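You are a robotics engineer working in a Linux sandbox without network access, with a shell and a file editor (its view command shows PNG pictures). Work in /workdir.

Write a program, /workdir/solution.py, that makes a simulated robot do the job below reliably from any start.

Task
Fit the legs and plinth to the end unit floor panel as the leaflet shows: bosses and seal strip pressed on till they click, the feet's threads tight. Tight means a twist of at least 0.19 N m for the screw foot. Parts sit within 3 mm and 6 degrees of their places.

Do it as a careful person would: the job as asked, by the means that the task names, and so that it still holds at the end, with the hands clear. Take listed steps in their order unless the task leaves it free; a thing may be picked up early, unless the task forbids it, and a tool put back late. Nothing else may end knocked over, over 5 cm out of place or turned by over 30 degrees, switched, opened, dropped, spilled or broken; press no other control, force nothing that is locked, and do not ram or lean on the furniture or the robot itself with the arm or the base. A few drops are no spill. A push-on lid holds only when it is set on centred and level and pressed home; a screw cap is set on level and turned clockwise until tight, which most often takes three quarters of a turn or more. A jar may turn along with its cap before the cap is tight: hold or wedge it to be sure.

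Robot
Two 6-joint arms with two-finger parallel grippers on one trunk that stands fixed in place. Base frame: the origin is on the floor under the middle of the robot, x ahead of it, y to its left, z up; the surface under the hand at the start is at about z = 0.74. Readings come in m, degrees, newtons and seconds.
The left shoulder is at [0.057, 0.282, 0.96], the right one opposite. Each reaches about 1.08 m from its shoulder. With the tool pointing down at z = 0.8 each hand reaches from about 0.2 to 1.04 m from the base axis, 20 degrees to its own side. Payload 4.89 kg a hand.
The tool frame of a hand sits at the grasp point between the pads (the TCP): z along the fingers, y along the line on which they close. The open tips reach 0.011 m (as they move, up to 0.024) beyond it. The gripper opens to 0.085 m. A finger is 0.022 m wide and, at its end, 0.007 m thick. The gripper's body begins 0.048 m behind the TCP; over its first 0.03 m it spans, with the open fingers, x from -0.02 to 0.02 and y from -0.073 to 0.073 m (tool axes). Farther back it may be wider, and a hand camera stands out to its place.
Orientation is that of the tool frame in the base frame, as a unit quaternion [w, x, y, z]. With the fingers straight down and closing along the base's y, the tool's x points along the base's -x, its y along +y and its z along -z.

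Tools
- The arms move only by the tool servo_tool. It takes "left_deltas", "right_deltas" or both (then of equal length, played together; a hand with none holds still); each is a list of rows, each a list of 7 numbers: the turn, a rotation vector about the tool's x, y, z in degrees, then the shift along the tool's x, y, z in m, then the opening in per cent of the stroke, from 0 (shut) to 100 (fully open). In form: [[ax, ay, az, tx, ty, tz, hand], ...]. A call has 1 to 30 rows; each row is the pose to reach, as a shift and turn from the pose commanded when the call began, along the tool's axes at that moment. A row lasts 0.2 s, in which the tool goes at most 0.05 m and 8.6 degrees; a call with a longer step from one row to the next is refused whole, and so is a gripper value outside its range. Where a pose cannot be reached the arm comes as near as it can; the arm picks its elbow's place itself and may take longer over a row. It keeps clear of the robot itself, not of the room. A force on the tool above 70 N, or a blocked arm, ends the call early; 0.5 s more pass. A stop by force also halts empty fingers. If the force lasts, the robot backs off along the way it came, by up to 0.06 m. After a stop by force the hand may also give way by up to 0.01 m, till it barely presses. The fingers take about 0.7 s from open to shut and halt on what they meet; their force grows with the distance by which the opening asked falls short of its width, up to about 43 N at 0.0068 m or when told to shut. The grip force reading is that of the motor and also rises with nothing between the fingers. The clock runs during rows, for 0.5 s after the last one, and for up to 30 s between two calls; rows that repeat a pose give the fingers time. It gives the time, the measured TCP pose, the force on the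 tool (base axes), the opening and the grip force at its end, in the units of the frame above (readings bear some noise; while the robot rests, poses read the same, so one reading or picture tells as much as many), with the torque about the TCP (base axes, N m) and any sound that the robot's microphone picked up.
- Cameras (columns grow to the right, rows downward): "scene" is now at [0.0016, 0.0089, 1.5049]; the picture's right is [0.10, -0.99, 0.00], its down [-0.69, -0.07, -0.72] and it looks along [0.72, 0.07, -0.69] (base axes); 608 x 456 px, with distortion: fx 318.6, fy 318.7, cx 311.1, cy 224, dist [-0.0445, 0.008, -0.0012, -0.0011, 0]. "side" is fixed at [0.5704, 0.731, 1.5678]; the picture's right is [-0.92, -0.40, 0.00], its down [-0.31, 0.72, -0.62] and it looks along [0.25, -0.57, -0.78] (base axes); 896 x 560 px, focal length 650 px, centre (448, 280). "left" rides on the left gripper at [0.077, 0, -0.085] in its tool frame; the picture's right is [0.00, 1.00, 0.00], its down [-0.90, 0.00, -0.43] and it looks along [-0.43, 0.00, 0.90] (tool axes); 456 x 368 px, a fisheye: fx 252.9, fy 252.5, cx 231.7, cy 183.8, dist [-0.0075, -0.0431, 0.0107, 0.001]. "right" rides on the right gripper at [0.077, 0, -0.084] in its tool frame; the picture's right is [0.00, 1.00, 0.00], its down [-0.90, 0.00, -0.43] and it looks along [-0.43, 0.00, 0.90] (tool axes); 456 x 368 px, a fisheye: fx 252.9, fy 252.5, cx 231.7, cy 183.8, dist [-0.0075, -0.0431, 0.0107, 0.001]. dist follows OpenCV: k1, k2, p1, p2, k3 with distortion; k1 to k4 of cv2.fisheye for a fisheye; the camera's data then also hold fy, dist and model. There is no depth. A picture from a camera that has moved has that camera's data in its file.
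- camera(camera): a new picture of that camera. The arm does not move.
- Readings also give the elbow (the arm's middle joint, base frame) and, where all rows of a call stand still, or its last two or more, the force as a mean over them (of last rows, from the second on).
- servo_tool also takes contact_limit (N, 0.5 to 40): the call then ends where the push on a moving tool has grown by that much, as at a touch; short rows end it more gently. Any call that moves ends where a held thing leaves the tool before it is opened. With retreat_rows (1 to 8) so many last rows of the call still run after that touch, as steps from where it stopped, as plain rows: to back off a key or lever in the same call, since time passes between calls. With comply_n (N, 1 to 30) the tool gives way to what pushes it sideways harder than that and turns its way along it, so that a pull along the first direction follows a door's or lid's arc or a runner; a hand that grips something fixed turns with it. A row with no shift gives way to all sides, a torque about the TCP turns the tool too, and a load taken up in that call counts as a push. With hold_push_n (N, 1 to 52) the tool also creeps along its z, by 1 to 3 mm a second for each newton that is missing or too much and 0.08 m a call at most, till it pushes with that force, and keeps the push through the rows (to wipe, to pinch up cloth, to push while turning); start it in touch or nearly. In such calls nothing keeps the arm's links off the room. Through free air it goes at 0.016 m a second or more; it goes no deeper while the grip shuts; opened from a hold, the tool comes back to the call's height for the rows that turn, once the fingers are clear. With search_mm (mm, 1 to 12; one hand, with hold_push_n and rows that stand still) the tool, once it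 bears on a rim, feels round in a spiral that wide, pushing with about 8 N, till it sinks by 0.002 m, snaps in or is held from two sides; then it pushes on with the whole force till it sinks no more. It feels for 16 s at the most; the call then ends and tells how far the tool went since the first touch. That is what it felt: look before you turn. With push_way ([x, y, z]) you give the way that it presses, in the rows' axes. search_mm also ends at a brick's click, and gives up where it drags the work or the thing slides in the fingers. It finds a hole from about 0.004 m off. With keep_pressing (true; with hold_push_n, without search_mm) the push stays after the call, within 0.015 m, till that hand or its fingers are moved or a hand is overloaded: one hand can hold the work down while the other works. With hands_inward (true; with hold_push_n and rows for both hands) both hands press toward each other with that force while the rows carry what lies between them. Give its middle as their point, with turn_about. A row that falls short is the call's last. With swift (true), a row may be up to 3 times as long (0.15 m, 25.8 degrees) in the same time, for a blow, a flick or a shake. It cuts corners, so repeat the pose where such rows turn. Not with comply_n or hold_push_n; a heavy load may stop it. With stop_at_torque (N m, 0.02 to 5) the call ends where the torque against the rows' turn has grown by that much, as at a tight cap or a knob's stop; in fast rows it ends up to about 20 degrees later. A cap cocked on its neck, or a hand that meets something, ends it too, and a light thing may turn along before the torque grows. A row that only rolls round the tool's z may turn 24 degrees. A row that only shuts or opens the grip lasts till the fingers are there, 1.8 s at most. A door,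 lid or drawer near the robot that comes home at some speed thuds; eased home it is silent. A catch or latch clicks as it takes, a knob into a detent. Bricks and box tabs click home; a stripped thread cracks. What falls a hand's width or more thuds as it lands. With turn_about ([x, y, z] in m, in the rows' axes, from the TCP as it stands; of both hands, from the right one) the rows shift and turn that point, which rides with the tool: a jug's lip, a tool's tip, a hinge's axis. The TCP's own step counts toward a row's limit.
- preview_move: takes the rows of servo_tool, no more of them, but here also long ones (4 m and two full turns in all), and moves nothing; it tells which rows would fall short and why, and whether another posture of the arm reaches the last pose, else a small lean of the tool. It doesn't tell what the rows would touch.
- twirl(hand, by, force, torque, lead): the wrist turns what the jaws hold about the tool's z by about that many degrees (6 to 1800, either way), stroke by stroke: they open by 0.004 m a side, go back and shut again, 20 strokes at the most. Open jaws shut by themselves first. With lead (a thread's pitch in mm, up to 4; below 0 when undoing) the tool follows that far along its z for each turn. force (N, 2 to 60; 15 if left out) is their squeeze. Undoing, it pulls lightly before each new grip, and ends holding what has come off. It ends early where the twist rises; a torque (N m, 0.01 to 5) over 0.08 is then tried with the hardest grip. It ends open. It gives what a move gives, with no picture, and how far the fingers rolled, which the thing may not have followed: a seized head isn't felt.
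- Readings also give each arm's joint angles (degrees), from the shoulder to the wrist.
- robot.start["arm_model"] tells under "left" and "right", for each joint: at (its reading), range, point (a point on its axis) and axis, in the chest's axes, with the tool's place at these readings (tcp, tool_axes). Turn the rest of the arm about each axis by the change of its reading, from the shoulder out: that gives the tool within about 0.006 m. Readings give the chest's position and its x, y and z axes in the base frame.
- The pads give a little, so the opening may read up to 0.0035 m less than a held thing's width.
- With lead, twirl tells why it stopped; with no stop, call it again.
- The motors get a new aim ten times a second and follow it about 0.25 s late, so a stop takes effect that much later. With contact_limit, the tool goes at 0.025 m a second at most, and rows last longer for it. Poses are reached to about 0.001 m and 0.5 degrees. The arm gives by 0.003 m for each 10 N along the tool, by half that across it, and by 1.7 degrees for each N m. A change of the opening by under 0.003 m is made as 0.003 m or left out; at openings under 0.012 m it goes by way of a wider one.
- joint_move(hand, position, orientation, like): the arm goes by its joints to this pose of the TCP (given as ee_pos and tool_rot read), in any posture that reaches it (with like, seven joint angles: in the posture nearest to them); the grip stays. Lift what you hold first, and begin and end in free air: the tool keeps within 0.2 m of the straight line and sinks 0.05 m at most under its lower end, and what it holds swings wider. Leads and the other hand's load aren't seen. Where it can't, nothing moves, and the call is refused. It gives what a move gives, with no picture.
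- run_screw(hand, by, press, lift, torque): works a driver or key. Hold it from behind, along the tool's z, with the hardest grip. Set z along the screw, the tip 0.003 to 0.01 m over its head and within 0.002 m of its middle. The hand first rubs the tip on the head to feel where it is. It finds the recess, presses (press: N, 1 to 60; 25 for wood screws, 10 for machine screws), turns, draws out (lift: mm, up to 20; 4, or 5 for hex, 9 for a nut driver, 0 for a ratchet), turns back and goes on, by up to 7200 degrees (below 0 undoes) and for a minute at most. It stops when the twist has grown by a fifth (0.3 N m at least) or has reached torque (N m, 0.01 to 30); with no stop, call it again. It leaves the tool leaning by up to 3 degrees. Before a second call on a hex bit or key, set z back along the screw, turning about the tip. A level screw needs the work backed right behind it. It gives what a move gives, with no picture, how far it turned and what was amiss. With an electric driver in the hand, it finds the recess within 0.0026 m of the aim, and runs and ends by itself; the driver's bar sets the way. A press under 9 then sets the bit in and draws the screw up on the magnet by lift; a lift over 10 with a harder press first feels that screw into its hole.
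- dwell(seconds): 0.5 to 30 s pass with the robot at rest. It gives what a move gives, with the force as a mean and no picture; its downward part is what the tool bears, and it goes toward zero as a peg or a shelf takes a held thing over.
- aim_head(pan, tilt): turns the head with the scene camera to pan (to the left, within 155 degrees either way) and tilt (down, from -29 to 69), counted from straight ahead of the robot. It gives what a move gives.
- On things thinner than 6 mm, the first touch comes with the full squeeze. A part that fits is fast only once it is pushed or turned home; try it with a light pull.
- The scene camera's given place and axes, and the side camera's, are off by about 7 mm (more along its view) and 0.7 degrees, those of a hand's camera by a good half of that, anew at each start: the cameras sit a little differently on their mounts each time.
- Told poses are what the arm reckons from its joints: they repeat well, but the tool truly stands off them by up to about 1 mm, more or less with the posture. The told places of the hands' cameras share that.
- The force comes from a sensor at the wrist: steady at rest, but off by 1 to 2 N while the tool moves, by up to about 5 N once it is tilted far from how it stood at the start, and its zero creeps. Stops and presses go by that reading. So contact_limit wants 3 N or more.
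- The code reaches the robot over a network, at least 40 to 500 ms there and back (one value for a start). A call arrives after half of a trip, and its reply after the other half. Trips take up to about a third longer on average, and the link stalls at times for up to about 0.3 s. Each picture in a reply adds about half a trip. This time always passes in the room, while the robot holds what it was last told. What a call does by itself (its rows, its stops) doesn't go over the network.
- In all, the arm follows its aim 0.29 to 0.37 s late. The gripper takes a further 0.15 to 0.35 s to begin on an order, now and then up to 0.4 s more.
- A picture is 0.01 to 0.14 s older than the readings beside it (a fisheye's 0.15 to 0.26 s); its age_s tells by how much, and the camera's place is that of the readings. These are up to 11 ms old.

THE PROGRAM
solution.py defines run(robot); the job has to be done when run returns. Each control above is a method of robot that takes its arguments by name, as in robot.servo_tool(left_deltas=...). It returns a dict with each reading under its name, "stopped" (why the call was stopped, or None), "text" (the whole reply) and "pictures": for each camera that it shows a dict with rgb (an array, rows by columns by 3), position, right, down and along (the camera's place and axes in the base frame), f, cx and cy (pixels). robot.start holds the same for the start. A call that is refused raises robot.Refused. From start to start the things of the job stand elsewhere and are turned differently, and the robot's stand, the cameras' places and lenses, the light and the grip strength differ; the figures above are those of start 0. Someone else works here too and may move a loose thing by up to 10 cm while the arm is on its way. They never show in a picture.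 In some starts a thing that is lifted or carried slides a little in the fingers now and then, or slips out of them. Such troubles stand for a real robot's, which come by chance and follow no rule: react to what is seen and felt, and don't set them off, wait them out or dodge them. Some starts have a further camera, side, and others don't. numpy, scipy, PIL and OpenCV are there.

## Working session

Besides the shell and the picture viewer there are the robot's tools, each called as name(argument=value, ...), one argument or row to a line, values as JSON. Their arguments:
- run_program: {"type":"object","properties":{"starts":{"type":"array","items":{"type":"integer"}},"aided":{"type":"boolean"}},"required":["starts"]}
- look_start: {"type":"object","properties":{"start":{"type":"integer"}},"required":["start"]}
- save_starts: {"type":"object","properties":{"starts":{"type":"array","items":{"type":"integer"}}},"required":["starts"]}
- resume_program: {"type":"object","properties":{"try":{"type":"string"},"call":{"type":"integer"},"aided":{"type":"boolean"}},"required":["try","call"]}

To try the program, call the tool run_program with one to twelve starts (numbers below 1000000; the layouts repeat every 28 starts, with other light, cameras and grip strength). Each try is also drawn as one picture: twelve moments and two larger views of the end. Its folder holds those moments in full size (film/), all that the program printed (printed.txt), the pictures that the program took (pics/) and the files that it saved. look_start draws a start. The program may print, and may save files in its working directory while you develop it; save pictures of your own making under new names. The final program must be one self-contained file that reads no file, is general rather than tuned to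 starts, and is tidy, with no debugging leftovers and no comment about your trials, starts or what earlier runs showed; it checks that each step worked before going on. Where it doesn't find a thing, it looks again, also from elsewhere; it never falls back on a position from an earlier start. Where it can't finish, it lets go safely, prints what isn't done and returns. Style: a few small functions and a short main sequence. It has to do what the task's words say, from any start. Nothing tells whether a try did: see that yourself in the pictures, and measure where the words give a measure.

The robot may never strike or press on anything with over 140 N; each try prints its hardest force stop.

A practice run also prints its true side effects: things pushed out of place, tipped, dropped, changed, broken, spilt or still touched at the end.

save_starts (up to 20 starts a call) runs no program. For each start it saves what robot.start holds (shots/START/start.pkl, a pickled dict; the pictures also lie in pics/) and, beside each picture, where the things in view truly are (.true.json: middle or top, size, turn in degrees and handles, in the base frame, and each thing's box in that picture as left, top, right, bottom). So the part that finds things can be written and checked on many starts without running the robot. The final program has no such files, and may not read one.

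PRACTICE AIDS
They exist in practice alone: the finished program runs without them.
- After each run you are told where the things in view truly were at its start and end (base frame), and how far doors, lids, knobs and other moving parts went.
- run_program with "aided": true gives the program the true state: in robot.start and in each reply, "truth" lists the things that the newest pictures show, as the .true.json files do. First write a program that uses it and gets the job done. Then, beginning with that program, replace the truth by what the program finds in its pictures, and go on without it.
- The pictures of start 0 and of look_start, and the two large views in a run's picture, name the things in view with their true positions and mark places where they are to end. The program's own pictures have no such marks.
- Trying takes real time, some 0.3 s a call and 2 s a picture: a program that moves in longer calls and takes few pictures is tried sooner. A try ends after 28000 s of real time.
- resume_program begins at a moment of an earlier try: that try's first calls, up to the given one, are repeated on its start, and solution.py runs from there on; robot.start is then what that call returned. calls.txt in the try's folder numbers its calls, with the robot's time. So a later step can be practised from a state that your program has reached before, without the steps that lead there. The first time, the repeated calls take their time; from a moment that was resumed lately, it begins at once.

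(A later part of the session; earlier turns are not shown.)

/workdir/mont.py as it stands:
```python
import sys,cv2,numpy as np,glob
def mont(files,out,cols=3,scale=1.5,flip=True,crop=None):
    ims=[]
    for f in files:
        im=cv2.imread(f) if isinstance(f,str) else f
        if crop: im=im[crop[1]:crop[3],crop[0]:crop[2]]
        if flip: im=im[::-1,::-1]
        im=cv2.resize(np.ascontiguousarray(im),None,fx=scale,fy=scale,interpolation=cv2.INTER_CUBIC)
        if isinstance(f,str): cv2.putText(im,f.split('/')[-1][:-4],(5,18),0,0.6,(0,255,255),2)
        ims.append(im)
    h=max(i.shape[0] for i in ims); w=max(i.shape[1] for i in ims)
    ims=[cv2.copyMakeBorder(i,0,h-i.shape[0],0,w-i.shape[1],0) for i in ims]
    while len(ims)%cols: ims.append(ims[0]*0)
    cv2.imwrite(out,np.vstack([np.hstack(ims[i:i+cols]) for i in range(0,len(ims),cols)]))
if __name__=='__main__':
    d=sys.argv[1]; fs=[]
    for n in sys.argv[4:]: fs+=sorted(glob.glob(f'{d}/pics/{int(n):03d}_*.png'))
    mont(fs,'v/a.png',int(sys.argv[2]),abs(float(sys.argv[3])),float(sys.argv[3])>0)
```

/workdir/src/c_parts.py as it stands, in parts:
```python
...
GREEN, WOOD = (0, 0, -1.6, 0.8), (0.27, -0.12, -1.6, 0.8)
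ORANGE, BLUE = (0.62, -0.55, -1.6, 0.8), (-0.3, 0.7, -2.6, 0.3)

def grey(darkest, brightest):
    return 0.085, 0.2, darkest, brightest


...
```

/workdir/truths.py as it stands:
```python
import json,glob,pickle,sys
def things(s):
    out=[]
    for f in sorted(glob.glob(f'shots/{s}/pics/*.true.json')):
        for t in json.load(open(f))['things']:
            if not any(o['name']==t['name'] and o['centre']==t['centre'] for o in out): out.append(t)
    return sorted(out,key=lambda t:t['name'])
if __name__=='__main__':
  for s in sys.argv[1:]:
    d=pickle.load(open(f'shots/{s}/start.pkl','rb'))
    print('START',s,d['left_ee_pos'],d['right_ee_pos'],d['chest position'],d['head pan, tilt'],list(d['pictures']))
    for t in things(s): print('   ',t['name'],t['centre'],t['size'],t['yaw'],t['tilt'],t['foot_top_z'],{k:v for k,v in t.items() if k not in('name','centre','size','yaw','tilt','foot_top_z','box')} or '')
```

```bash
cd /workdir && cat src/j_steps.py src/k_feet.py src/l_main.py
```

```text
# ---------------------------------------------------------------- fitting a part

PLINTH = (BOARD, GRILLE, STRIP)
# The pushes (N) that send a part home; bosses and the strip take the next one until they click.
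PUSHES = {BOSS: (30, 38), TUBE: (15,), RING: (), BOARD: (), GRILLE: (6,), STRIP: (30,), FOOT: (5,)}


def sight_assembly(cell, views):
    """Corrects the place of the panel, with all that is fitted to it."""
    panel, hold = cell.panel.pose, cell.hold
    legs = [part for part in cell.parts if part.fitted and part.shape not in PLINTH]
    whole = Shape("assembly", PANEL.solids + placed(inv(panel), solids_of(legs)), None, PANEL.marks, step=0.004)
    others = cell.others(cell.panel, *legs, hold and hold.part)
    pose, score = fit(whole, panel, views, [0.003, 0.003, 0.0005, 0.1, 0.1, 1], others=others)
    log("  k%d assembly %.2f" % (keep("assembly", views[0], parts=dump(cell), pose=pose), score), mm(inv(panel) @ pose), true_of(cell, PANEL, pose))
    if score < 0.25:
        raise Trouble("the floor panel is not where it was")
    cell.move_panel(pose)


def sight_board(cell, views):
    """Corrects the place of the board, which stands loosely on its pegs, and of what is fitted to it."""
    board, hold = cell.board.pose, cell.hold
    riders = [part for part in cell.parts if part.shape in PLINTH and part.fitted]
    whole = Shape("plinth", placed(inv(board), solids_of(riders)), None, BOARD.marks)
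    others = cell.others(*riders, hold and hold.part)
    fits = [fit(whole, board @ shift(y=y), views, [0.002, 0.003, 0.0005, 0.2, 0.05, 0.5], reaches=(5, 4, 3, 3, 2, 2), others=others)
            for y in (0, 0.005, -0.005, 0.01, -0.01)]
    pose, score = max(fits, key=lambda entry: entry[1] - 3 * np.linalg.norm((entry[0] - board)[:3, 3]))
    log("  k%s board %.2f" % ([keep("board", v, parts=dump(cell), pose=pose) for v in views], score), mm(inv(cell.panel.pose) @ pose), true_of(cell, BOARD, pose))
    if score < 0.3:
        raise Trouble("the plinth board is not where it was")
    for part in riders:
        part.pose = pose @ inv(board) @ part.pose


def line_up(cell, hold, seat):
    """Brings the part over its seat and looks at both; returns the pose in which it belongs."""
    shape, views = hold.part.shape, []
    onto_board = shape in (GRILLE, STRIP)
    for aside in (0.026, -0.026) if onto_board else (0,):
        over = cell.panel.pose @ shift(aside, 0, ENTRY[shape] + 0.014) @ seat
        if hold.arm.slack(over @ inv(hold.offset)) > -0.005:
            views.append(carry(cell, hold, over))
            views[-1].blockers += placed(hold.pose, shape.solids)
    if not views:
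        raise Trouble("the place of the %s is out of reach" % shape.name)
    sight_assembly(cell, views)
    if not onto_board:
        return cell.panel.pose @ seat
    sight_board(cell, views)
    return cell.board.pose @ inv(seats(BOARD)[0]) @ seat


def aims(hold, goal):
    """The goal, then poses a little aside of it, the likeliest first."""
    shape = hold.part.shape
    step = 0.002 if shape is BOARD else 0.001
    across = unit(hold.arm.pose[:3, 1] * [1, 1, 0])
    cells = itertools.product([0] if shape is STRIP else range(-3, 4), range(-3, 4))
    return [shift(*step * (a * np.cross(across, Z) + b * across)) @ goal
            for a, b in sorted(cells, key=lambda c: np.hypot(c[0], 1.3 * c[1]))]


def lower(hold, aim):
    """Lowers the part till it touches, and eases it past catches; tells whether it went in."""
    shape = hold.part.shape
    for _ in range(4):
        hold.move(shift(z=-0.006) @ aim, contact_limit=7 if shape is BOARD else 5)
        stuck = hold.height(aim)
        log("    touch", 1000 * (hold.pose - aim)[:3, 3], hold.arm.force)
        if stuck < min(ENTRY[shape] - 0.004, 0.008):
            return True
        if shape in PLINTH and stuck > ENTRY[shape] - 0.005:
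            return False
        hold.push(5, 3)
        if hold.height(aim) > stuck - 0.001:
            return False
    return False


def enter(cell, hold, seat):
    """Puts the part into its seat, with a new look and a wider search each time that it won't go; returns its pose."""
    above = shift(z=ENTRY[hold.part.shape] + 0.005)
    for count in (5, 11, 21):
        goal = line_up(cell, hold, seat)
        hold.move(shift(z=0.004) @ above @ goal)
        hold.clear_height = hold.pose[2, 3] + 0.005
        for aim in aims(hold, goal)[:count]:
            log("   aim", 1000 * (aim - goal)[:2, 3])
            hold.move(above @ aim)
            if lower(hold, aim):
                return goal
            hold.move(shift(z=-hold.height(above @ aim)) @ hold.pose)
    raise Trouble("the %s does not go in" % hold.part.shape.name)


def press_home(hold):
    """Pushes the part into its seat. The strip clicks only where its ends are flush, so it is tried along the board."""
    shape, arm, start = hold.part.shape, hold.arm, hold.pose
    for along in (0, 2, -2, 4, -4, 6, -6, 8, -8, 10, -10) if shape is STRIP else (0,):
        if along and not arm.clicked:
            hold.move(shift(z=0.003) @ hold.pose)
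            hold.move(start @ shift(0, along / 1000, 0.003))
            hold.move(start @ shift(0, along / 1000, -0.004), contact_limit=4)
        for force in PUSHES[shape]:
            if not arm.clicked:
                hold.push(force)
                log("   home", along, arm.clicked, 1000 * (hold.pose - start)[:3, 3], arm.force)
                hold.push(1, 4)
    if shape in (BOSS, STRIP) and not arm.clicked:
        raise Trouble("the %s did not click" % shape.name)


def choose(cell, shape, seat):
    """The best move of a loose part to the seat. Where there is none, or it is too dear, one is set down anew first."""
    loose = [part for part in cell.all(shape) if not part.fitted]
    best = first = None
    for part in loose:
        best = fitting_move(cell, part, seat, limit=best.cost if best else 20) or best
    if not best or best.cost > 6:
        for part in loose:
            first = stopover_move(cell, part, seat, first.cost if first else best.cost - 1 if best else 20) or first
    if first:
        park(cell, first)
        best = fitting_move(cell, first.part, seat)
    return best


def fit_part(cell, shape, seat):
    move = choose(cell, shape, seat)
    if not move:
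        raise Trouble("no %s was found that a hand can bring to its place" % shape.name)
    seat = inv(cell.panel.pose) @ move.goal
    hold = pick(cell, move)
    goal = enter(cell, hold, seat)
    press_home(hold)
    let_go(cell, hold, goal)
    move.part.fitted = True
    log("  after", after(cell, move.part, move.arm))


def centre_board(cell):
    """Looks at the plinth, and slides it along to its place by the strip if it has strayed."""
    for _ in range(3):
        x, y = cell.board.pose[:2, 3]
        arm = cell.arms[int(y < 0)]
        views = sum((cell.look_from(arm, (x - 0.13, y + side, 1.06), (x - 0.02, y + side), 0) for side in (0.08, -0.08)), [])
        if not views:
            raise Trouble("the plinth cannot be seen")
        sight_assembly(cell, views)
        sight_board(cell, views)
        panel, strip = cell.panel.pose, cell.all(STRIP)[0]
        astray = (inv(panel) @ cell.board.pose)[1, 3]
        if abs(astray) < 0.0015:
            return
        back = shift(*-astray * panel[:3, 1])
        move = best_move(cell.arms, strip, [(0, pose) for pose in alike(STRIP, strip.pose)], 0, cell.room(strip))
        if not move:
            raise Trouble("the plinth cannot be reached")
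        hold = grasp(cell, move)
        hold.move(back @ hold.pose)
        let_go(cell, hold, strip.pose)
    raise Trouble("the plinth does not stay in its place")


# ---------------------------------------------------------------- screwing the feet in

PITCH, THREAD = 0.003, 0.009
FIRM, TIGHT = 0.5, 0.3  # N m: the twist that a foot is turned to, and the least that will do if the fingers slip
DISC, DISC_OPEN, SHAFT, SHAFT_OPEN = 0.0554, 0.067, 0.0326, 0.0415
NOTCH = 8


def sweep(arm, foot, room, enough=40):
    """The longest run of tool poses, clockwise by NOTCH degrees, through which the arm can turn a foot."""
    best = []
    for grip in pinches(DISC, 0.032, 0.0415, (0, -15, -30, -45, -55)):
        poses = [foot @ turn(Z, -way) @ grip.pose for way in range(0, 360, NOTCH)]
        free = [min(arm.slack(S) for S in (T, shift(z=THREAD) @ T @ shift(z=-BACK_OFF))) > 0.002
                and arm.clearance(T, DISC_OPEN, room) > 0.002 for T in poses]
        for ok, run in itertools.groupby(zip(free * 2, poses * 2), lambda pair: pair[0]):
            best = max(best, [T for _, T in run][:len(poses)] if ok else [], key=len)
        if len(best) >= enough:
            break
    return best


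def tube_holds(cell, tube):
    """The arms and tool poses that can hold a tube from the side, those with the most room first."""
    room, found = cell.room(tube), []
    for arm, lean, height, way in itertools.product(cell.arms, (-75, -67, -60, -52, -45, 60, 70), (0.075, 0.09), range(0, 360, 4)):
        T = tube.pose @ turn(Z, way) @ shift(z=height) @ DOWN @ turn(Y, lean) @ shift(z=-0.0135)
        gap = slack = min(arm.slack(T), arm.slack(T @ shift(z=-BACK_OFF)))
        for back in (0, 0.025, BACK_OFF):
            if gap > 0.002:
                gap = min(gap, arm.clearance(T @ shift(z=-back), SHAFT_OPEN, room))
        if gap > 0.002:
            found.append((min(gap, 0.01) + 0.03 * min(slack, 0.06) - 1e-5 * lean, arm, T))
    return [entry[1:] for entry in sorted(found, key=lambda entry: -entry[0])]


def two_hands(cell, tube, foot):
    """The arm that holds the tube, its pose, and the poses through which the other arm turns the foot."""
    for arm, T in tube_holds(cell, tube)[:60]:
        holding = [solid._replace(half=solid.half + 0.006) for solid in arm.solids(T, SHAFT_OPEN)]
        poses = sweep(cell.other(arm), foot.pose, Room(cell.furniture + cell.others(foot) + holding, cell.clutter), 6)
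        if len(poses) >= 4:
            log("  holder", arm.name, "lean %d heading %d gap %.1f" % (180 - tilt(T), heading(T[:3, 2]), 1000 * arm.clearance(T, SHAFT_OPEN, cell.room(tube))), "turner lean %d n %d" % (180 - tilt(poses[0]), len(poses)))
            return arm, T, poses[max(0, len(poses) // 2 - 3):][:6]
    raise Trouble("the hands cannot both get at a leg")


def reach_leg(cell, arm, tool, opening):
    """Brings the fingers round a leg; returns by how much a look on the way corrected the leg's place."""
    before = cell.panel.pose
    cell.travel(arm, tool @ shift(z=-BACK_OFF), opening)
    sight_assembly(cell, [arm.look()])
    change = cell.panel.pose @ inv(before)
    arm.close_in(change @ tool, opening)
    return change


def squeeze(arm, width):
    arm.fingers(0)
    if abs(arm.opening - width) > 0.004:
        raise Trouble("the leg is not in the fingers of the %s hand" % arm.name)


def hurried(arm, poses, way):
    """The poses of a stroke; an upright hand only rolls, and may do that in fewer rows."""
    if tilt(poses[0]) < 178:
        return poses[1:]
    angles = np.linspace(0, way * NOTCH * (len(poses) - 1), len(poses) // 3 + 3)
    return [arm.pose @ turn(Z, angle) for angle in angles[1:]]


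def leg_part(cell, shape, seat):
    spot = (cell.panel.pose @ seat)[:2, 3]
    return min((part for part in cell.all(shape) if part.fitted), key=lambda part: np.linalg.norm(part.pose[:2, 3] - spot))


def run_down(cell, seat):
    """Turns a foot down its thread with one hand; a push keeps the tube from turning along until the thread ends."""
    foot, end = leg_part(cell, FOOT, seat), shift(z=-THREAD) @ seat
    arm, poses = max(((arm, sweep(arm, cell.panel.pose @ end, cell.room(foot))) for arm in cell.arms), key=lambda pair: len(pair[1]))
    log("  run down", arm.name, len(poses), "lean %d" % (180 - tilt(poses[0])) if poses else "")
    if len(poses) < 4:
        raise Trouble("no hand can turn a foot")
    left = (inv(cell.panel.pose @ end) @ foot.pose)[2, 3]
    cell.rest(cell.other(arm))
    change = reach_leg(cell, arm, shift(z=left) @ poses[0], DISC_OPEN)
    notches = int((left / PITCH + 0.25) * 360 / NOTCH)
    while notches > 0:
        stroke = [change @ shift(z=left) @ T for T in poses[:notches + 1]]
        arm.play(stroke[:1])
        squeeze(arm, DISC)
        arm.press(22, hurried(arm, stroke, 1))
        arm.press(1, [arm.pose] * 3)
        log("    left %.1f sank %.1f" % (1000 * left, 1000 * (stroke[0] - arm.pose)[2, 3]), arm.force)
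        arm.fingers(DISC_OPEN)
        notches -= len(stroke) - 1
        left = max(0, left - PITCH * (len(stroke) - 1) * NOTCH / 360)
        foot.pose = cell.panel.pose @ shift(z=left) @ end
        if notches > 0:
            arm.play(hurried(arm, stroke[::-1], -1))
    arm.withdraw()


def wring(holder, turner, axis, degrees):
    """Turns a foot in small steps until both hands feel it firm; returns the twist after each step."""
    squeeze(turner, DISC)
    start, zeros = turner.pose, (turner.twist(axis), holder.twist(axis))
    twists, angle = [0], 0
    while angle < degrees and twists[-1] < FIRM:
        angle = min(degrees, angle + (2 if twists[-1] > 0.12 else 4))
        turner.play([shift(*axis) @ turn(Z, -angle) @ shift(*-axis) @ start] * 2)
        twists.append(min(turner.twist(axis) - zeros[0], zeros[1] - holder.twist(axis)))
        log("      %d %.2f %.2f" % (angle, turner.twist(axis) - zeros[0], zeros[1] - holder.twist(axis)), turner.force)
    turner.fingers(DISC_OPEN)
    return twists[1:]


def tighten(cell, seat):
    """One hand holds the tube while the other turns the foot tight."""
    tube, foot = leg_part(cell, TUBE, seat), leg_part(cell, FOOT, seat)
    holder, hold, poses = two_hands(cell, tube, foot)
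    turner = cell.other(holder)
    cell.rest(turner)
    change = reach_leg(cell, holder, hold, SHAFT_OPEN)
    squeeze(holder, SHAFT)
    change = reach_leg(cell, turner, change @ poses[0], DISC_OPEN) @ change
    for stroke in range(15):
        twists = wring(holder, turner, foot.pose[:3, 3], NOTCH * (len(poses) - 1))
        log("    wrung", true_leg(cell, turner, foot))
        if twists[-1] >= FIRM or stroke > 0 and np.median(twists) >= TIGHT:
            break
        turner.line(change @ poses[0])
    else:
        raise Trouble("a foot does not come tight")
    turner.withdraw()
    cell.rest(turner)
    holder.withdraw()


# ---------------------------------------------------------------- the job

def clear_hands(cell):
    """Puts back what a hand still holds, and draws both hands out."""
    hold = cell.hold
    if hold and hold.firm and not hold.part.fitted:
        try:
            clear = max(hold.pose[2, 3], hold.clear_height)
            hold.move(shift(z=clear - hold.pose[2, 3]) @ hold.pose, step=0.01)
            set_down(cell, hold, hold.home)
        except Trouble as trouble:
            print("While putting back:", trouble)
    cell.hold = None
    for arm in sorted(cell.arms, key=lambda arm: -arm.pose[2, 3]):
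        arm.withdraw()


def attempt(cell, step, *arguments):
    """Does a step. If it fails, the hands are cleared, the table is looked over anew, and it is tried again."""
    for aside in (None, 0.02, -0.02, 0, 0.04):
        try:
            if aside is not None:
                clear_hands(cell)
                survey(cell, aside)
            return step(cell, *arguments)
        except Trouble as trouble:
            print("Trouble:", trouble)
            last = trouble
    raise last


def find_kit(cell):
    for aside in (0, 0.03):
        if len(cell.parts) < sum(KIT.values()):
            survey(cell, aside)
    if not cell.all(BOARD):
        raise Trouble("the plinth board was not found")


def steps():
    """The job in the leaflet's order: what is done, by which function, and with what."""
    yield "find the parts", find_kit
    for shape in ORDER:
        if shape is TUBE:
            yield from (("lay the %s ready" % late.name, choose, late, seats(late)[0]) for late in (STRIP, GRILLE))
        for number, seat in enumerate(seats(shape), 1):
            name = shape.name + (" %d" % number if KIT[shape] > 1 else "")
            yield "fit " + name, fit_part, shape, seat
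            if shape is FOOT:
                yield "screw in " + name, run_down, seat
                yield "tighten " + name, tighten, seat
    yield "centre the plinth", centre_board


def run(robot):
    cell, todo = Cell(robot), list(steps())
    try:
        while todo:
            attempt(cell, *todo[0][1:])
            todo.pop(0)
        print("The legs and the plinth are fitted.")
    except Trouble as trouble:
        print("Gave up, as %s. Not done: %s." % (trouble, ", ".join(step[0] for step in todo)))
    try:
        clear_hands(cell)
        for arm in cell.arms:
            cell.rest(arm)
    except Trouble as trouble:
        print("While clearing the hands:", trouble)
```

```bash
cd /workdir; cat t_find.py t_col.py t_a2.py off.py; ls runs
```

```text
from off import *
from truths import things
import time,re
NAMES={'end unit floor panel':PANEL,'leg boss':BOSS,'leg tube':TUBE,'screw foot':FOOT,'plinth peg ring':RING,'notched plinth board':BOARD,'plinth vent grille':GRILLE}
def report(parts,st):
    T=things(st)
    for sh in KIT:
        out=[]
        for q in parts:
            if q.shape is not sh: continue
            p=q.pose; m=apply(p,(sh.points.min(0)+sh.points.max(0))/2); tr=sorted([(np.linalg.norm(np.array(t['centre'])[:2]-m[:2]),t['yaw'],t['tilt']) for t in T if NAMES[t['name']] is sh] or [(1,0,0)])[0]
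            out.append(f'{getattr(q,"score",0):.2f} '+(f'e{tr[0]*1000:.0f}'+(f' y{(heading(p[:3,0])-tr[1]-90+90)%180-90:.0f}' if sh.period else f' t{tilt(p):.0f}/{tr[2]}' if tr[2] or tilt(p)>3 else '') if tr[0]<.03 else f'({m[0]:.3f},{m[1]:.3f})'))
        print('  ',sh.name.split()[-1],' | '.join(out),'MISSING' if len(out)<KIT[sh] else '',end=';')
    print()
def survey_views(run):
    sf=sorted(glob.glob('runs/%s/state_*.pkl'%run),key=lambda f:int(re.findall(r'(\d+)\.pkl',f)[0]))[0]
    cell=statecell(sf); mounts={a.name:a.mount for a in cell.arms}
    fs=[f for f in sorted(glob.glob('runs/%s/pics/*_[lr]*t.png'%run),key=lambda f:int(f.split('/')[-1].split('_')[0])) if int(f.split('/')[-1].split('_')[0])>0][:12]
    return cell,[loadv(f,mounts[f.split('_')[-1][:-4]]) for f in fs]
if __name__=='__main__':
  for run in sys.argv[1:]:
    cell,views=survey_views(run); cell.parts=cell.parts[:1]; cell.furniture=UNKNOWN_FURNITURE; t0=time.time()
    find_parts(cell,views); print(run,round(time.time()-t0),end=' '); report(cell.parts,int(run.split('start')[1])%28)
from t_find import *
import collections
RUNS=['026_start0','026_start8','028_start44','028_start50']+['029_start%d'%s for s in (57,59,60,61,62,65,66,67,68,69,70,71)]
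if __name__=='__main__':
  C=collections.defaultdict(list)
  for run in RUNS:
    cell,views=survey_views(run); G={'left':[],'right':[]}
    for v in views:
        l=np.log(v.rgb+4); G[v.name.split('_')[-1][:-4]].append((np.dstack([l[...,0]-l[...,1],l[...,2]-l[...,1],l[...,1]])-v.tone)[0,0])
    print(run,*['%s %s ±%s'%(h[0],np.median(g,0).round(2),np.abs(g-np.median(g,0)).max(0).round(2)) for h,g in G.items()])
    for p in cell.parts:
        if tilt(p.pose)>40 or p.pose[0,3]>1.01: continue
        o=cell.others(p)
        for v in best_views(views,p.pose,p.shape,4):
            P=apply(p.pose,p.shape.inside); i=v.pixel_index(P[~hidden(o,v.pose[:3,3],P)]); C[p.shape.name].append(v.tone.reshape(-1,3)[i[i>=0]])
  for k,c in C.items():
    a=np.vstack(c); m=np.array([np.median(x,0) for x in c if len(x)>9]); print(k,'px',np.percentile(a,(2,10,50,90,98),axis=0).T.round(2).tolist(),'views',np.percentile(m,(2,98),axis=0).T.round(2).tolist(),'like %.2f'%likeness(a,SHAPES[k].colour).mean())
from off import *
import re
def state(run,label):
    for l in open('runs/%s/log.txt'%run):
        if l.startswith('== saved '+label): return statecell('runs/%s/state_%s.pkl'%(run,re.search(r'call (\d+)',l)[1]))
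if __name__=='__main__':
  for s in (61,67,69,57,59,60,62,65,66):
    cell=state('029_start%d'%s,'screw in screw foot 1'); seat=seats(FOOT)[0]
    tube,foot=leg_part(cell,TUBE,seat),leg_part(cell,FOOT,seat); y0=cell.furniture[0].pose[1,3]-0.27
    arm,T,poses=two_hands(cell,tube,foot)
    for b in (BACK_OFF,0.02,0):
        L=arm.link_points(T@shift(z=-b)); d=distance(cell.furniture,L); print(s,arm.name,b,'lean %d'%(180-tilt(T)),'axis gap %.0f at %d'%(1000*d.min(),d.argmin()),'end',(L[11]-[0,y0,0]).round(3),'cap',(L[12]-[0,y0,0]).round(3),'elbow',(L[0]-[0,y0,0]).round(2))
import json,glob,sys
for f in sorted(glob.glob('/workdir/src/[a-z]_*.py')): exec(compile(open(f).read(),f,'exec'))
def loadp(path):
    p=json.load(open(path.replace('.png','.json'))); p['rgb']=cv2.imread(path)[:,:,::-1].copy(); return p
def loadv(path,mount,opening=0.085):
    p=loadp(path); v=View(p,mount); v.name=path
    if p.get('model')=='fisheye': v.blockers=placed(v.told@inv(CAMERA),hand_solids(opening))
    return v
def overlay(v,items,scale=2,crop=True,gam=0.7):
    im=(255*(np.asarray(v.lens['rgb'])[:,:,::-1]/255.)**gam).astype(np.uint8)
    im=cv2.resize(im,None,fx=scale,fy=scale,interpolation=cv2.INTER_CUBIC); al=[]
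    for sh,T in items:
        _,uv,_=v.contour(sh,T); al.append(uv)
        for u in (uv+0.5)*scale-0.5: cv2.circle(im,(int(round(u[0])),int(round(u[1]))),1,(0,0,255),-1)
    al=np.vstack(al)
    if crop and len(al):
        lo=np.maximum((al.min(0)-12)*scale,0).astype(int); hi=((al.max(0)+12)*scale).astype(int); im=im[lo[1]:hi[1],lo[0]:hi[0]]
    return im
from mont import mont
def shapefit(fn,par,poses,views,pspread,mounts=None,reaches=(6,4,3,2,2,2),step=0.002,fixed=(),mspread=(0.004,)*3+(0.5,)*3):
    """offline: fit shape parameters, several poses and (optionally) camera mounts"""
    names=[k for k in par if k not in fixed]; hs=list(mounts or [])
    sp=np.r_[[0.003]*len(names),np.tile(pspread,len(poses)),np.tile(mspread,len(hs))]; x=np.zeros(len(sp))
    def unpack(x):
        p=dict(par); p.update({k:par[k]+x[i] for i,k in enumerate(names)}); o=len(names)
        Ts=[shift(*T[:3,3])@nudge(x[o+6*i:o+6*i+6])@shift(*-T[:3,3])@T for i,T in enumerate(poses)]; o+=6*len(poses)
        return p,Ts,{h:mounts[h]@nudge(x[o+6*i:o+6*i+6]) for i,h in enumerate(hs)}
    for reach in reaches:
        p,Ts,Ms=unpack(x); sh=Shape(*fn(p),step=step); R=[];E=[];W=[]
        alt=[unpack(x+d) for d in np.diag(sp*1e-3)]; ash=[Shape(*fn(a[0])) for a in alt]
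        for v in views:
            h=v.name.split('_')[-1][:-4]
            if h in Ms: v.mount=Ms[h]
            for j,T in enumerate(Ts):
              for k,s in enumerate(sh.drawn):
                one=Shape(sh.solids,step=step); one.drawn=[s]
                pts,uv,n=v.contour(one,T)
                if len(pts)<2: continue
                e,c=v.edges(uv,n,reach); loc=apply(inv(s.pose),pts)/(s.half+1e-12); cols=[]
                for a,b in zip(alt,ash):
                    q=apply(a[1][j]@b.drawn[k].pose,loc*(b.drawn[k].half+1e-12))
                    cols.append(((v.pixels(apply(inv(v.told@a[2].get(h,v.mount)),q))-uv)*n).sum(1)*1e3)
                R.append(np.column_stack(cols));E.append(e);W.append(c)
        J,e,c=np.vstack(R),np.concatenate(E),np.concatenate(W); st=np.zeros(len(x))
        for width in (reach,0.5*reach,0.3*reach,0.3*reach):
            w=c**2/(1+((e-J@st)/width)**2)**2
            st=np.linalg.solve(J.T@(w[:,None]*J)+np.eye(len(x)),J.T@(w*e)-x/sp)
        x=x+st*sp
    p,Ts,Ms=unpack(x); print('med|e|',np.median(np.abs(e-J@st)).round(2),len(e),{k:round(float(v)*1000,1) for k,v in p.items()})
    for T in Ts: print('   ',np.round(T[:3,3],4),np.round(as_vector(T)[3:],2))
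    for h in Ms:
        print('   mount',h,np.round(as_vector(Ms[h])*[1e3,1e3,1e3,1,1,1],2))
    for v in views:
        h=v.name.split('_')[-1][:-4]
        if h in Ms: v.mount=Ms[h]
    return Shape(*fn(p)),Ts,Ms
def multifit(mk,par,items,reaches=(5,4,3,2,2,2),fixed=()):
    """items: (view, pose, spread(6, in pose's own frame)); shared shape parameters"""
    names=[k for k in par if k not in fixed]; n=len(names); sp=np.r_[[.002]*n,np.concatenate([i[2] for i in items])]; x=np.zeros(len(sp))
    def P(x): return {**par,**{k:par[k]+x[i] for i,k in enumerate(names)}}
    for reach in reaches:
        sh=mk(P(x)); ash=[mk(P(x+d)) for d in np.diag(sp*1e-3)[:n]]; R=[];E=[];W=[]
        for j,(vw,T0,_) in enumerate(items):
            o=n+6*j; T=T0@nudge(x[o:o+6])
            for k,s in enumerate(sh.drawn):
                keep=sh.drawn; sh.drawn=[s]; pts,uv,nr=vw.contour(sh,T); sh.drawn=keep
                if len(pts)<2: continue
                e,c=vw.edges(uv,nr,reach); loc=apply(inv(s.pose),pts)/(s.half+1e-12); J=np.zeros((len(pts),len(x)))
                for i,b in enumerate(ash): J[:,i]=((vw.project(apply(T@b.drawn[k].pose,loc*(b.drawn[k].half+1e-12)))-uv)*nr).sum(1)*1e3
                for i in range(6): J[:,o+i]=((vw.project(apply(T0@nudge(x[o:o+6]+np.eye(6)[i]*sp[o+i]*1e-3),pts))-uv)*nr).sum(1)*1e3
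                R.append(J);E.append(e);W.append(c)
        J,e,c=np.vstack(R),np.concatenate(E),np.concatenate(W); st=np.zeros(len(x))
        for width in (reach,.5*reach,.3*reach,.3*reach):
            w=c**2/(1+((e-J@st)/width)**2)**2; st=np.linalg.solve(J.T@(w[:,None]*J)+np.eye(len(x)),J.T@(w*e)-x/sp)
        x=x+st*sp
    print('med',np.median(np.abs(e-J@st)).round(2),{k:round(float(a)*1000,2) for k,a in P(x).items()})
    print((x[n:].reshape(-1,6)*[1e3,1e3,1e3,1,1,1]).round(2))
    return mk(P(x)),[it[1]@nudge(x[n+6*j:n+6*j+6]) for j,it in enumerate(items)]
import pickle
SHAPES={s.name:s for s in KIT}
def loadk(path):
    d=pickle.load(open(path,'rb')); lens=dict(d['lens'],rgb=cv2.imdecode(np.frombuffer(d['png'],np.uint8),1)[:,:,::-1].copy())
    d['view']=View(lens,d['mount'],[Solid(*b) for b in d['blockers']]); d['view'].name=path; ps=[]
    for n,T,f in d.get('parts',()): p=Part(SHAPES[n],T); p.fitted=f; ps.append(p)
    d['parts']=ps; d['part']=ps[d['index']] if 'index' in d else None
    return d
def mm(T): return (as_vector(T)*[1e3,1e3,1e3,1,1,1]).round(2)
np.set_printoptions(suppress=True, precision=4, linewidth=200)
def statecell(path,n=0):
    from mock import Mock
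    st=pickle.load(open(path,'rb')); r=Mock(n); r.start={**r.start,**st['readings'],'arm_model':st['model']}; r.d=dict(r.start)
    cell=Cell(r); cell.furniture=[Solid(*s) for s in st['furniture']]; cell.clutter=st['clutter']
    for d in st['parts']:
        p=Part(SHAPES[d['shape']],d['pose']); vars(p).update({k:v for k,v in d.items() if k!='shape'}); cell.parts.append(p)
    for a,(m,asked) in zip(cell.arms,st['arms']): a.mount,a.asked=m,asked
    return cell
def log(*a): pass
002_start3
004_start0
005_start2
006_start1
006_start15
006_start23
006_start7
007_start2
008_start2
009_start2
010_start2
011_start2
012_start2
013_start2
014_start2
015_start2
016_start2
017_start2
018_start2
019_start2
020_start2
021_start2
022_start2
023_start2
024_start2
025_start2
026_start0
026_start8
027_start8
028_start44
028_start50
029_start57
029_start59
029_start60
029_start61
029_start62
029_start65
029_start66
029_start67
029_start68
029_start69
029_start70
029_start71
```

```bash
cd /workdir && export OMP_NUM_THREADS=1 && python3 - <<'E'
import re
s=open('src/c_parts.py').read()
s=s.replace("ORANGE, BLUE = (0.62, -0.55, -1.6, 0.8), (-0.3, 0.7, -2.6, 0.3)","ORANGE, BLUE = (0.62, -0.48, -1.6, 0.8), (-0.22, 0.6, -2.6, 0.3)")
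s=s.replace("return 0.085, 0.2, darkest, brightest","return 0.07, 0.225, darkest, brightest")
open('src/c_parts.py','w').write(s)
E
time python3 t_col.py | tail -8; time python3 t_find.py 026_start0 026_start8 028_start44 028_start50 029_start{57,59,60,61,62,65,66,67,68,69,70,71}
```

```text
floor panel px [[0.0, 0.04, 0.09, 0.1, 0.15], [0.16, 0.17, 0.19, 0.25, 0.28], [0.23, 0.43, 0.56, 0.64, 0.69]] views [[0.01, 0.12], [0.17, 0.27], [0.42, 0.67]] like 0.96
plinth board px [[-0.2, -0.18, -0.12, 0.04, 0.26], [0.02, 0.24, 0.46, 0.52, 0.55], [-1.3, -1.1, -0.85, -0.53, -0.32]] views [[-0.17, -0.02], [0.31, 0.5], [-0.98, -0.65]] like 0.90
screw foot px [[0.05, 0.06, 0.08, 0.11, 0.24], [-0.03, 0.14, 0.22, 0.24, 0.25], [-1.47, -1.02, -0.59, -0.28, -0.08]] views [[0.06, 0.1], [0.18, 0.24], [-0.98, -0.08]] like 0.95
leg tube px [[0.02, 0.04, 0.08, 0.12, 0.2], [0.04, 0.17, 0.23, 0.27, 0.32], [-2.02, -1.03, -0.32, -0.0, 0.16]] views [[0.02, 0.11], [0.2, 0.31], [-0.73, 0.08]] like 0.96
leg boss px [[0.03, 0.07, 0.1, 0.2, 0.26], [0.0, 0.1, 0.2, 0.25, 0.3], [-2.65, -2.1, -1.2, -0.57, -0.36]] views [[0.07, 0.18], [0.14, 0.25], [-1.67, -0.81]] like 0.92
peg ring px [[0.38, 0.47, 0.61, 0.75, 0.85], [-1.09, -0.78, -0.43, -0.22, -0.14], [-1.14, -0.78, -0.27, -0.01, 0.1]] views [[0.48, 0.69], [-0.64, -0.24], [-0.61, -0.03]] like 0.87
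seal strip px [[0.04, 0.05, 0.06, 0.07, 0.07], [0.16, 0.18, 0.2, 0.21, 0.22], [0.09, 0.34, 0.46, 0.55, 0.62]] views [[0.05, 0.07], [0.18, 0.22], [0.35, 0.6]] like 0.99
vent grille px [[0.02, 0.04, 0.07, 0.09, 0.1], [0.08, 0.13, 0.19, 0.23, 0.25], [-1.01, -0.76, 0.02, 0.54, 0.62]] views [[0.04, 0.09], [0.14, 0.24], [-0.41, 0.59]] like 0.97
Still running in the background as job /tmp/bash_jobs.1000/e6880ec39960 (pid 7289).
real	0m10.232s
user	0m9.285s
sys	0m0.808s
```

```bash
cd /workdir && ls runs/029_start60 | grep -v pkl; for s in 60 65 71 61; do echo == $s; grep -n -E "leant|== saved (tighten|screw)|holder|run down|Trouble" runs/029_start$s/log.txt | cut -c1-220 | head -40; done
```

```text
calls.txt
film
film.png
log.txt
pics
printed.txt
solution.py
== 60
77:Trouble: no leg tube was found that a hand can bring to its place
95:Trouble: no leg tube was found that a hand can bring to its place
113:Trouble: no leg tube was found that a hand can bring to its place
209:  run down left 43 lean 0
215:== saved screw in screw foot 1 step 18 call 488 t 951.1
216:  holder left lean 59 heading -67 gap 5.1 turner lean 55 n 6
218:    #493 968s servo_tool {'contact_limit': 8}  the left forearm leant on something, up to 6 N
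219:    #494 970s servo_tool {}  the left forearm leant on something, up to 19 N
220:    #495 976s servo_tool {}  the left forearm leant on something, up to 19 N
222:    #498 978s servo_tool {}  the left forearm leant on something, up to 19 N
223:    #499 981s servo_tool {'contact_limit': 8}  the left forearm leant on something, up to 19 N
224:    #500 983s servo_tool {}  the left forearm leant on something, up to 33 N
225:    #501 984s servo_tool {}  the left forearm leant on something, up to 21 N
236:    #511 996s servo_tool {}  the left forearm leant on something, up to 16 N
238:    #513 997s servo_tool {}  the left forearm leant on something, up to 16 N
239:    #514 998s servo_tool {}  the left forearm leant on something, up to 18 N
240:    #515 1005s servo_tool {}  the left forearm leant on something, up to 18 N
241:    #516 1006s servo_tool {}  the left forearm leant on something, up to 16 N
242:    #517 1008s servo_tool {}  the left forearm leant on something, up to 11 N
243:== saved tighten screw foot 1 step 19 call 517 t 1007.5
253:  run down left 43 lean 0
259:== saved screw in screw foot 2 step 21 call 574 t 1127.0
260:  holder right lean 75 heading 65 gap 9.5 turner lean 0 n 43
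261:    #576 1144s servo_tool {} stopped in row 19 (right hand): the arm was blocked (forearm on something outside); the commanded pose is now the measured one the right forearm leant on something, up to 24 N / stops so 
262:Trouble: the right arm was stopped: stopped in row 19 (right hand): the arm was blocked (forearm on something outside); the commanded pose is now the measured one
286:  holder right lean 75 heading 65 gap 9.5 turner lean 0 n 43
287:    #615 1226s servo_tool {} stopped in row 27 (right hand): the arm was blocked (forearm on something outside); the commanded pose is now the measured one the right forearm leant on something, up to 79 N / hardest p
288:Trouble: the right arm was stopped: stopped in row 27 (right hand): the arm was blocked (forearm on something outside); the commanded pose is now the measured one
312:  holder right lean 75 heading 65 gap 9.5 turner lean 0 n 43
313:    #654 1308s servo_tool {} stopped in row 27 (right hand): the arm was blocked (forearm on something outside); the commanded pose is now the measured one the right forearm leant on something, up to 76 N / hardest p
314:Trouble: the right arm was stopped: stopped in row 27 (right hand): the arm was blocked (forearm on something outside); the commanded pose is now the measured one
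338:  holder right lean 75 heading 65 gap 9.5 turner lean 0 n 43
339:    #693 1388s servo_tool {} stopped in row 27 (right hand): the arm was blocked (forearm on something outside); the commanded pose is now the measured one the right forearm leant on something, up to 25 N / hardest p
340:Trouble: the right arm was stopped: stopped in row 27 (right hand): the arm was blocked (forearm on something outside); the commanded pose is now the measured one
341:    #694 1393s servo_tool {}  the right forearm leant on something, up to 13 N / hardest press of base, trunk or arm so far: 78 N / stops so far: 4
364:  holder right lean 75 heading 65 gap 9.5 turner lean 0 n 43
365:    #732 1469s servo_tool {} stopped in row 27 (right hand): the arm was blocked (forearm on something outside); the commanded pose is now the measured one the right forearm leant on something, up to 24 N / hardest p
366:Trouble: the right arm was stopped: stopped in row 27 (right hand): the arm was blocked (forearm on something outside); the commanded pose is now the measured one
368:    #733 1474s servo_tool {}  the right forearm leant on something, up to 10 N / hardest press of base, trunk or arm so far: 78 N / stops so far: 5
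== 65
151:  run down left 43 lean 0
157:== saved screw in screw foot 1 step 18 call 368 t 779.2
158:  holder left lean 59 heading -74 gap 4.2 turner lean 45 n 8
160:    #373 799s servo_tool {'contact_limit': 8}  the left forearm leant on something, up to 28 N
161:    #374 801s servo_tool {}  the left forearm leant on something, up to 27 N
162:    #375 806s servo_tool {}  the left forearm leant on something, up to 26 N
164:    #378 808s servo_tool {}  the left forearm leant on something, up to 27 N
165:    #379 811s servo_tool {'contact_limit': 8}  the left forearm leant on something, up to 26 N
166:    #380 813s servo_tool {}  the left forearm leant on something, up to 28 N
167:    #381 814s servo_tool {}  the left forearm leant on something, up to 31 N
169:    #382 816s servo_tool {}  the left forearm leant on something, up to 23 N
173:    #385 819s servo_tool {}  the left forearm leant on something, up to 14 N
175:    #386 820s servo_tool {}  the left forearm leant on something, up to 13 N
182:    #392 828s servo_tool {}  the left forearm leant on something, up to 28 N
184:    #394 829s servo_tool {}  the left forearm leant on something, up to 26 N
185:    #395 831s servo_tool {}  the left forearm leant on something, up to 28 N
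186:    #396 836s servo_tool {}  the left forearm leant on something, up to 28 N
187:    #397 837s servo_tool {}  the left forearm leant on something, up to 26 N
188:    #398 839s servo_tool {}  the left forearm leant on something, up to 24 N
189:== saved tighten screw foot 1 step 19 call 398 t 839.0
199:  run down right 43 lean 0
205:== saved screw in screw foot 2 step 21 call 454 t 956.2
206:  holder right lean 75 heading 58 gap 9.5 turner lean 15 n 19
207:    #455 969s servo_tool {} stopped in row 18 (right hand): the arm was blocked (forearm on something outside); the commanded pose is now the measured one the right forearm leant on something, up to 78 N / hardest pr
208:Trouble: the right arm was stopped: stopped in row 18 (right hand): the arm was blocked (forearm on something outside); the commanded pose is now the measured one
232:  holder right lean 75 heading 58 gap 9.5 turner lean 15 n 19
233:    #494 1057s servo_tool {} stopped in row 26 (right hand): the arm was blocked (forearm on something outside); the commanded pose is now the measured one the right forearm leant on something, up to 82 N / hardest p
234:Trouble: the right arm was stopped: stopped in row 26 (right hand): the arm was blocked (forearm on something outside); the commanded pose is now the measured one
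258:  holder right lean 75 heading 58 gap 9.5 turner lean 15 n 19
259:    #533 1143s servo_tool {}  the right forearm leant on something, up to 49 N / hardest press of base, trunk or arm so far: 82 N / stops so far: 2
261:    #536 1146s servo_tool {} stopped in row 1 (right hand): the arm was blocked; the commanded pose is now the measured one the right forearm leant on something, up to 61 N / hardest press of base, trunk or arm so fa
262:    #537 1148s servo_tool {'contact_limit': 8}  the right forearm leant on something, up to 7 N / hardest press of base, trunk or arm so far: 82 N / stops so far: 3
296:== saved tighten screw foot 2 step 22 call 561 t 1185.4
319:  run down left 43 lean 0
360:== saved screw in screw foot 3 step 24 call 617 t 1305.2
361:  holder left lean 75 heading -6 gap 16.7 turner lean 14 n 15
393:== saved tighten screw foot 3 step 25 call 643 t 1362.9
417:  run down left 43 lean 0
458:== saved screw in screw foot 4 step 27 call 700 t 1483.1
459:  holder left lean 75 heading -21 gap 16.7 turner lean 0 n 43
== 71
38:    #101 203s servo_tool {'contact_limit': 5} stopped in row 2 (left hand): TOUCH the left forearm leant on something, up to 8 N
124:Trouble: no vent grille was found that a hand can bring to its place
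138:Trouble: no vent grille was found that a hand can bring to its place
152:Trouble: no vent grille was found that a hand can bring to its place
165:Trouble: no vent grille was found that a hand can bring to its place
178:Trouble: no vent grille was found that a hand can bring to its place
== 61
147:  run down left 43 lean 0
153:== saved screw in screw foot 1 step 18 call 355 t 683.0
154:  holder left lean 59 heading -68 gap 5.1 turner lean 30 n 4
156:    #360 699s servo_tool {'contact_limit': 8} stopped in row 3 (left hand): the arm was blocked (forearm on something outside); the commanded pose is now the measured one the left forearm leant on something, up to 74
157:Trouble: the left hand met something on its way in
158:    #361 700s servo_tool {}  the left forearm leant on something, up to 12 N / hardest press of base, trunk or arm so far: 69 N / stops so far: 1
159:    #362 702s servo_tool {}  the left forearm leant on something, up to 9 N / hardest press of base, trunk or arm so far: 69 N / stops so far: 1
185:  holder left lean 59 heading -68 gap 5.1 turner lean 30 n 4
190:    #407 793s servo_tool {'contact_limit': 8} stopped in row 3 (left hand): the arm was blocked (forearm on something outside); the commanded pose is now the measured one the left forearm leant on something, up to 75
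191:Trouble: the left hand met something on its way in
219:  holder left lean 59 heading -68 gap 5.1 turner lean 30 n 4
224:    #454 887s servo_tool {'contact_limit': 8} stopped in row 3 (left hand): the arm was blocked (forearm on something outside); the commanded pose is now the measured one the left forearm leant on something, up to 76
225:Trouble: the left hand met something on its way in
253:  holder left lean 59 heading -68 gap 5.1 turner lean 30 n 4
258:    #501 981s servo_tool {'contact_limit': 8} stopped in row 3 (left hand): the arm was blocked (forearm on something outside); the commanded pose is now the measured one the left forearm leant on something, up to 65
259:Trouble: the left hand met something on its way in
287:  holder left lean 59 heading -68 gap 5.1 turner lean 30 n 4
292:    #548 1074s servo_tool {'contact_limit': 8} stopped in row 3 (left hand): the arm was blocked (forearm on something outside); the commanded pose is now the measured one the left forearm leant on something, up to 7
293:Trouble: the left hand met something on its way in
```

```bash
cd /workdir && export OMP_NUM_THREADS=1 && sed -n 28,44p runs/029_start71/log.txt | cut -c1-250; grep -h holder runs/029_start{57,59,62,66}/log.txt runs/02[678]*/log.txt runs/02[678]*/printed.txt | cut -c1-100; sed -n 98,104p runs/029_start71/calls.txt | cut -c1-300; cat /tmp/bash_jobs.1000/e6880ec39960/stdout | tail -20
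```

```text
== saved fit leg boss 2 step 3 call 80 t 158.8
k9 reach leg boss left cost 8.1 lean 16 score 0.66 moved [-0.1 0.9 0.0 0.0 0.0 -1.1] at [758.7 316.9 752.3] | true [ 0.4 -1.4  0.5]  tilt 27/25
  width 0.0420 off [0.3 -0.2 -0.7] [-0.8 -0.2 0.2]
  k10 held 0.56 [0.3 0.2 -0.0 -0.9 0.3 0.6] | true [-0.7 -0.6  0. ]  tilt 1/1
  k11 assembly 0.80 [-0.9 -0.1 0.6 -0.0 -0.1 0.1] | true [ 0.7  0.  -0.5] yaw -0 tilt 0/0
   aim [0.0 0.0]
    touch [-0.2 0.1 10.9] [-2.3 2.1 1.2]
   aim [-1.0 -0.2]
    touch [0.5 0.2 10.9] [-2.9 2.5 1.4]
   aim [1.0 0.2]
    #101 203s servo_tool {'contact_limit': 5} stopped in row 2 (left hand): TOUCH the left forearm leant on something, up to 8 N
    touch [0.5 0.0 1.7] [-2.9 2.2 1.1]
    #102 205s servo_tool {'hold_push_n': 30, 'push_way': [0.66, 0.02, 0.76]}  heard: snap
   home 0 True [0.2 -0.0 -4.3] [-3.4 3.9 27.3]
  after k12 0.67 [0.7 0.2 0.1 0.2 0.2 0. ] | true [ 0.5 -0.6  0.3]  tilt 0/0 t=211
== saved fit leg boss 3 step 4 call 107 t 210.7
k13 reach leg boss left cost 10.0 lean 25 score 0.57 moved [-0.3 0.6 0.0 0.0 0.0 -2.2] at [950.5 316.7 752.6] | true [ 0.5 -1.2  0.1]  tilt 27/25
  holder right lean 52 heading 66 gap 3.8 turner lean 29 n 5
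  holder right lean 60 heading 68 gap 8.5 turner lean 44 n 5
  holder left lean 75 heading -13 gap 16.7 turner lean 0 n 43
  holder left lean 75 heading -28 gap 16.7 turner lean 0 n 43
  holder right lean 51 heading 67 gap 3.8 turner lean 30 n 5
  holder right lean 66 heading 68 gap 8.6 turner lean 15 n 9
  holder left lean 75 heading -12 gap 16.7 turner lean 14 n 19
  holder left lean 75 heading -27 gap 16.7 turner lean 0 n 43
  holder right lean 52 heading 64 gap 3.8 turner lean 29 n 5
  holder right lean 67 heading 64 gap 9.1 turner lean 15 n 6
  holder left lean 75 heading -15 gap 16.7 turner lean 14 n 21
  holder left lean 75 heading -30 gap 16.7 turner lean 0 n 43
  holder left lean 60 heading -70 gap 5.3 turner lean 55 n 6
  holder right lean 74 heading 62 gap 9.4 turner lean 14 n 21
  holder right lean 75 heading 62 gap 9.4 turner lean 15 n 21
  holder right lean 75 heading 62 gap 9.4 turner lean 15 n 21
  holder right lean 75 heading 62 gap 9.4 turner lean 15 n 21
  holder right lean 75 heading 62 gap 9.4 turner lean 15 n 21
  holder left lean 59 heading -71 gap 5.7 turner lean 55 n 5
holder 0.0320 [3.5 -0.6 -3.0] -0.4400
  holder right lean 67 heading 112 gap 7.5 turner lean 0 n 13
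  holder left lean 66 heading -112 gap 7.1 turner lean 15 n 6
  holder right lean 52 heading 80 gap 11.9 turner lean 45 n 4
  holder left lean 52 heading -96 gap 11.9 turner lean 54 n 4
98 199.2 s servo_tool
99 200.2 s servo_tool
100 201.1 s servo_tool
101 202.7 s servo_tool
102 205.1 s servo_tool
103 206.6 s servo_tool
104 208.0 s servo_tool
floor panel px [[0.0, 0.04, 0.09, 0.1, 0.15], [0.16, 0.17, 0.19, 0.25, 0.28], [0.23, 0.43, 0.56, 0.64, 0.69]] views [[0.01, 0.12], [0.17, 0.27], [0.42, 0.67]] like 0.96
plinth board px [[-0.2, -0.18, -0.12, 0.04, 0.26], [0.02, 0.24, 0.46, 0.52, 0.55], [-1.3, -1.1, -0.85, -0.53, -0.32]] views [[-0.17, -0.02], [0.31, 0.5], [-0.98, -0.65]] like 0.90
screw foot px [[0.05, 0.06, 0.08, 0.11, 0.24], [-0.03, 0.14, 0.22, 0.24, 0.25], [-1.47, -1.02, -0.59, -0.28, -0.08]] views [[0.06, 0.1], [0.18, 0.24], [-0.98, -0.08]] like 0.95
leg tube px [[0.02, 0.04, 0.08, 0.12, 0.2], [0.04, 0.17, 0.23, 0.27, 0.32], [-2.02, -1.03, -0.32, -0.0, 0.16]] views [[0.02, 0.11], [0.2, 0.31], [-0.73, 0.08]] like 0.96
leg boss px [[0.03, 0.07, 0.1, 0.2, 0.26], [0.0, 0.1, 0.2, 0.25, 0.3], [-2.65, -2.1, -1.2, -0.57, -0.36]] views [[0.07, 0.18], [0.14, 0.25], [-1.67, -0.81]] like 0.92
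peg ring px [[0.38, 0.47, 0.61, 0.75, 0.85], [-1.09, -0.78, -0.43, -0.22, -0.14], [-1.14, -0.78, -0.27, -0.01, 0.1]] views [[0.48, 0.69], [-0.64, -0.24], [-0.61, -0.03]] like 0.87
seal strip px [[0.04, 0.05, 0.06, 0.07, 0.07], [0.16, 0.18, 0.2, 0.21, 0.22], [0.09, 0.34, 0.46, 0.55, 0.62]] views [[0.05, 0.07], [0.18, 0.22], [0.35, 0.6]] like 0.99
vent grille px [[0.02, 0.04, 0.07, 0.09, 0.1], [0.08, 0.13, 0.19, 0.23, 0.25], [-1.01, -0.76, 0.02, 0.54, 0.62]] views [[0.04, 0.09], [0.14, 0.24], [-0.41, 0.59]] like 0.97grep: runs/02[678]*/log.txt: No such file or directory
```

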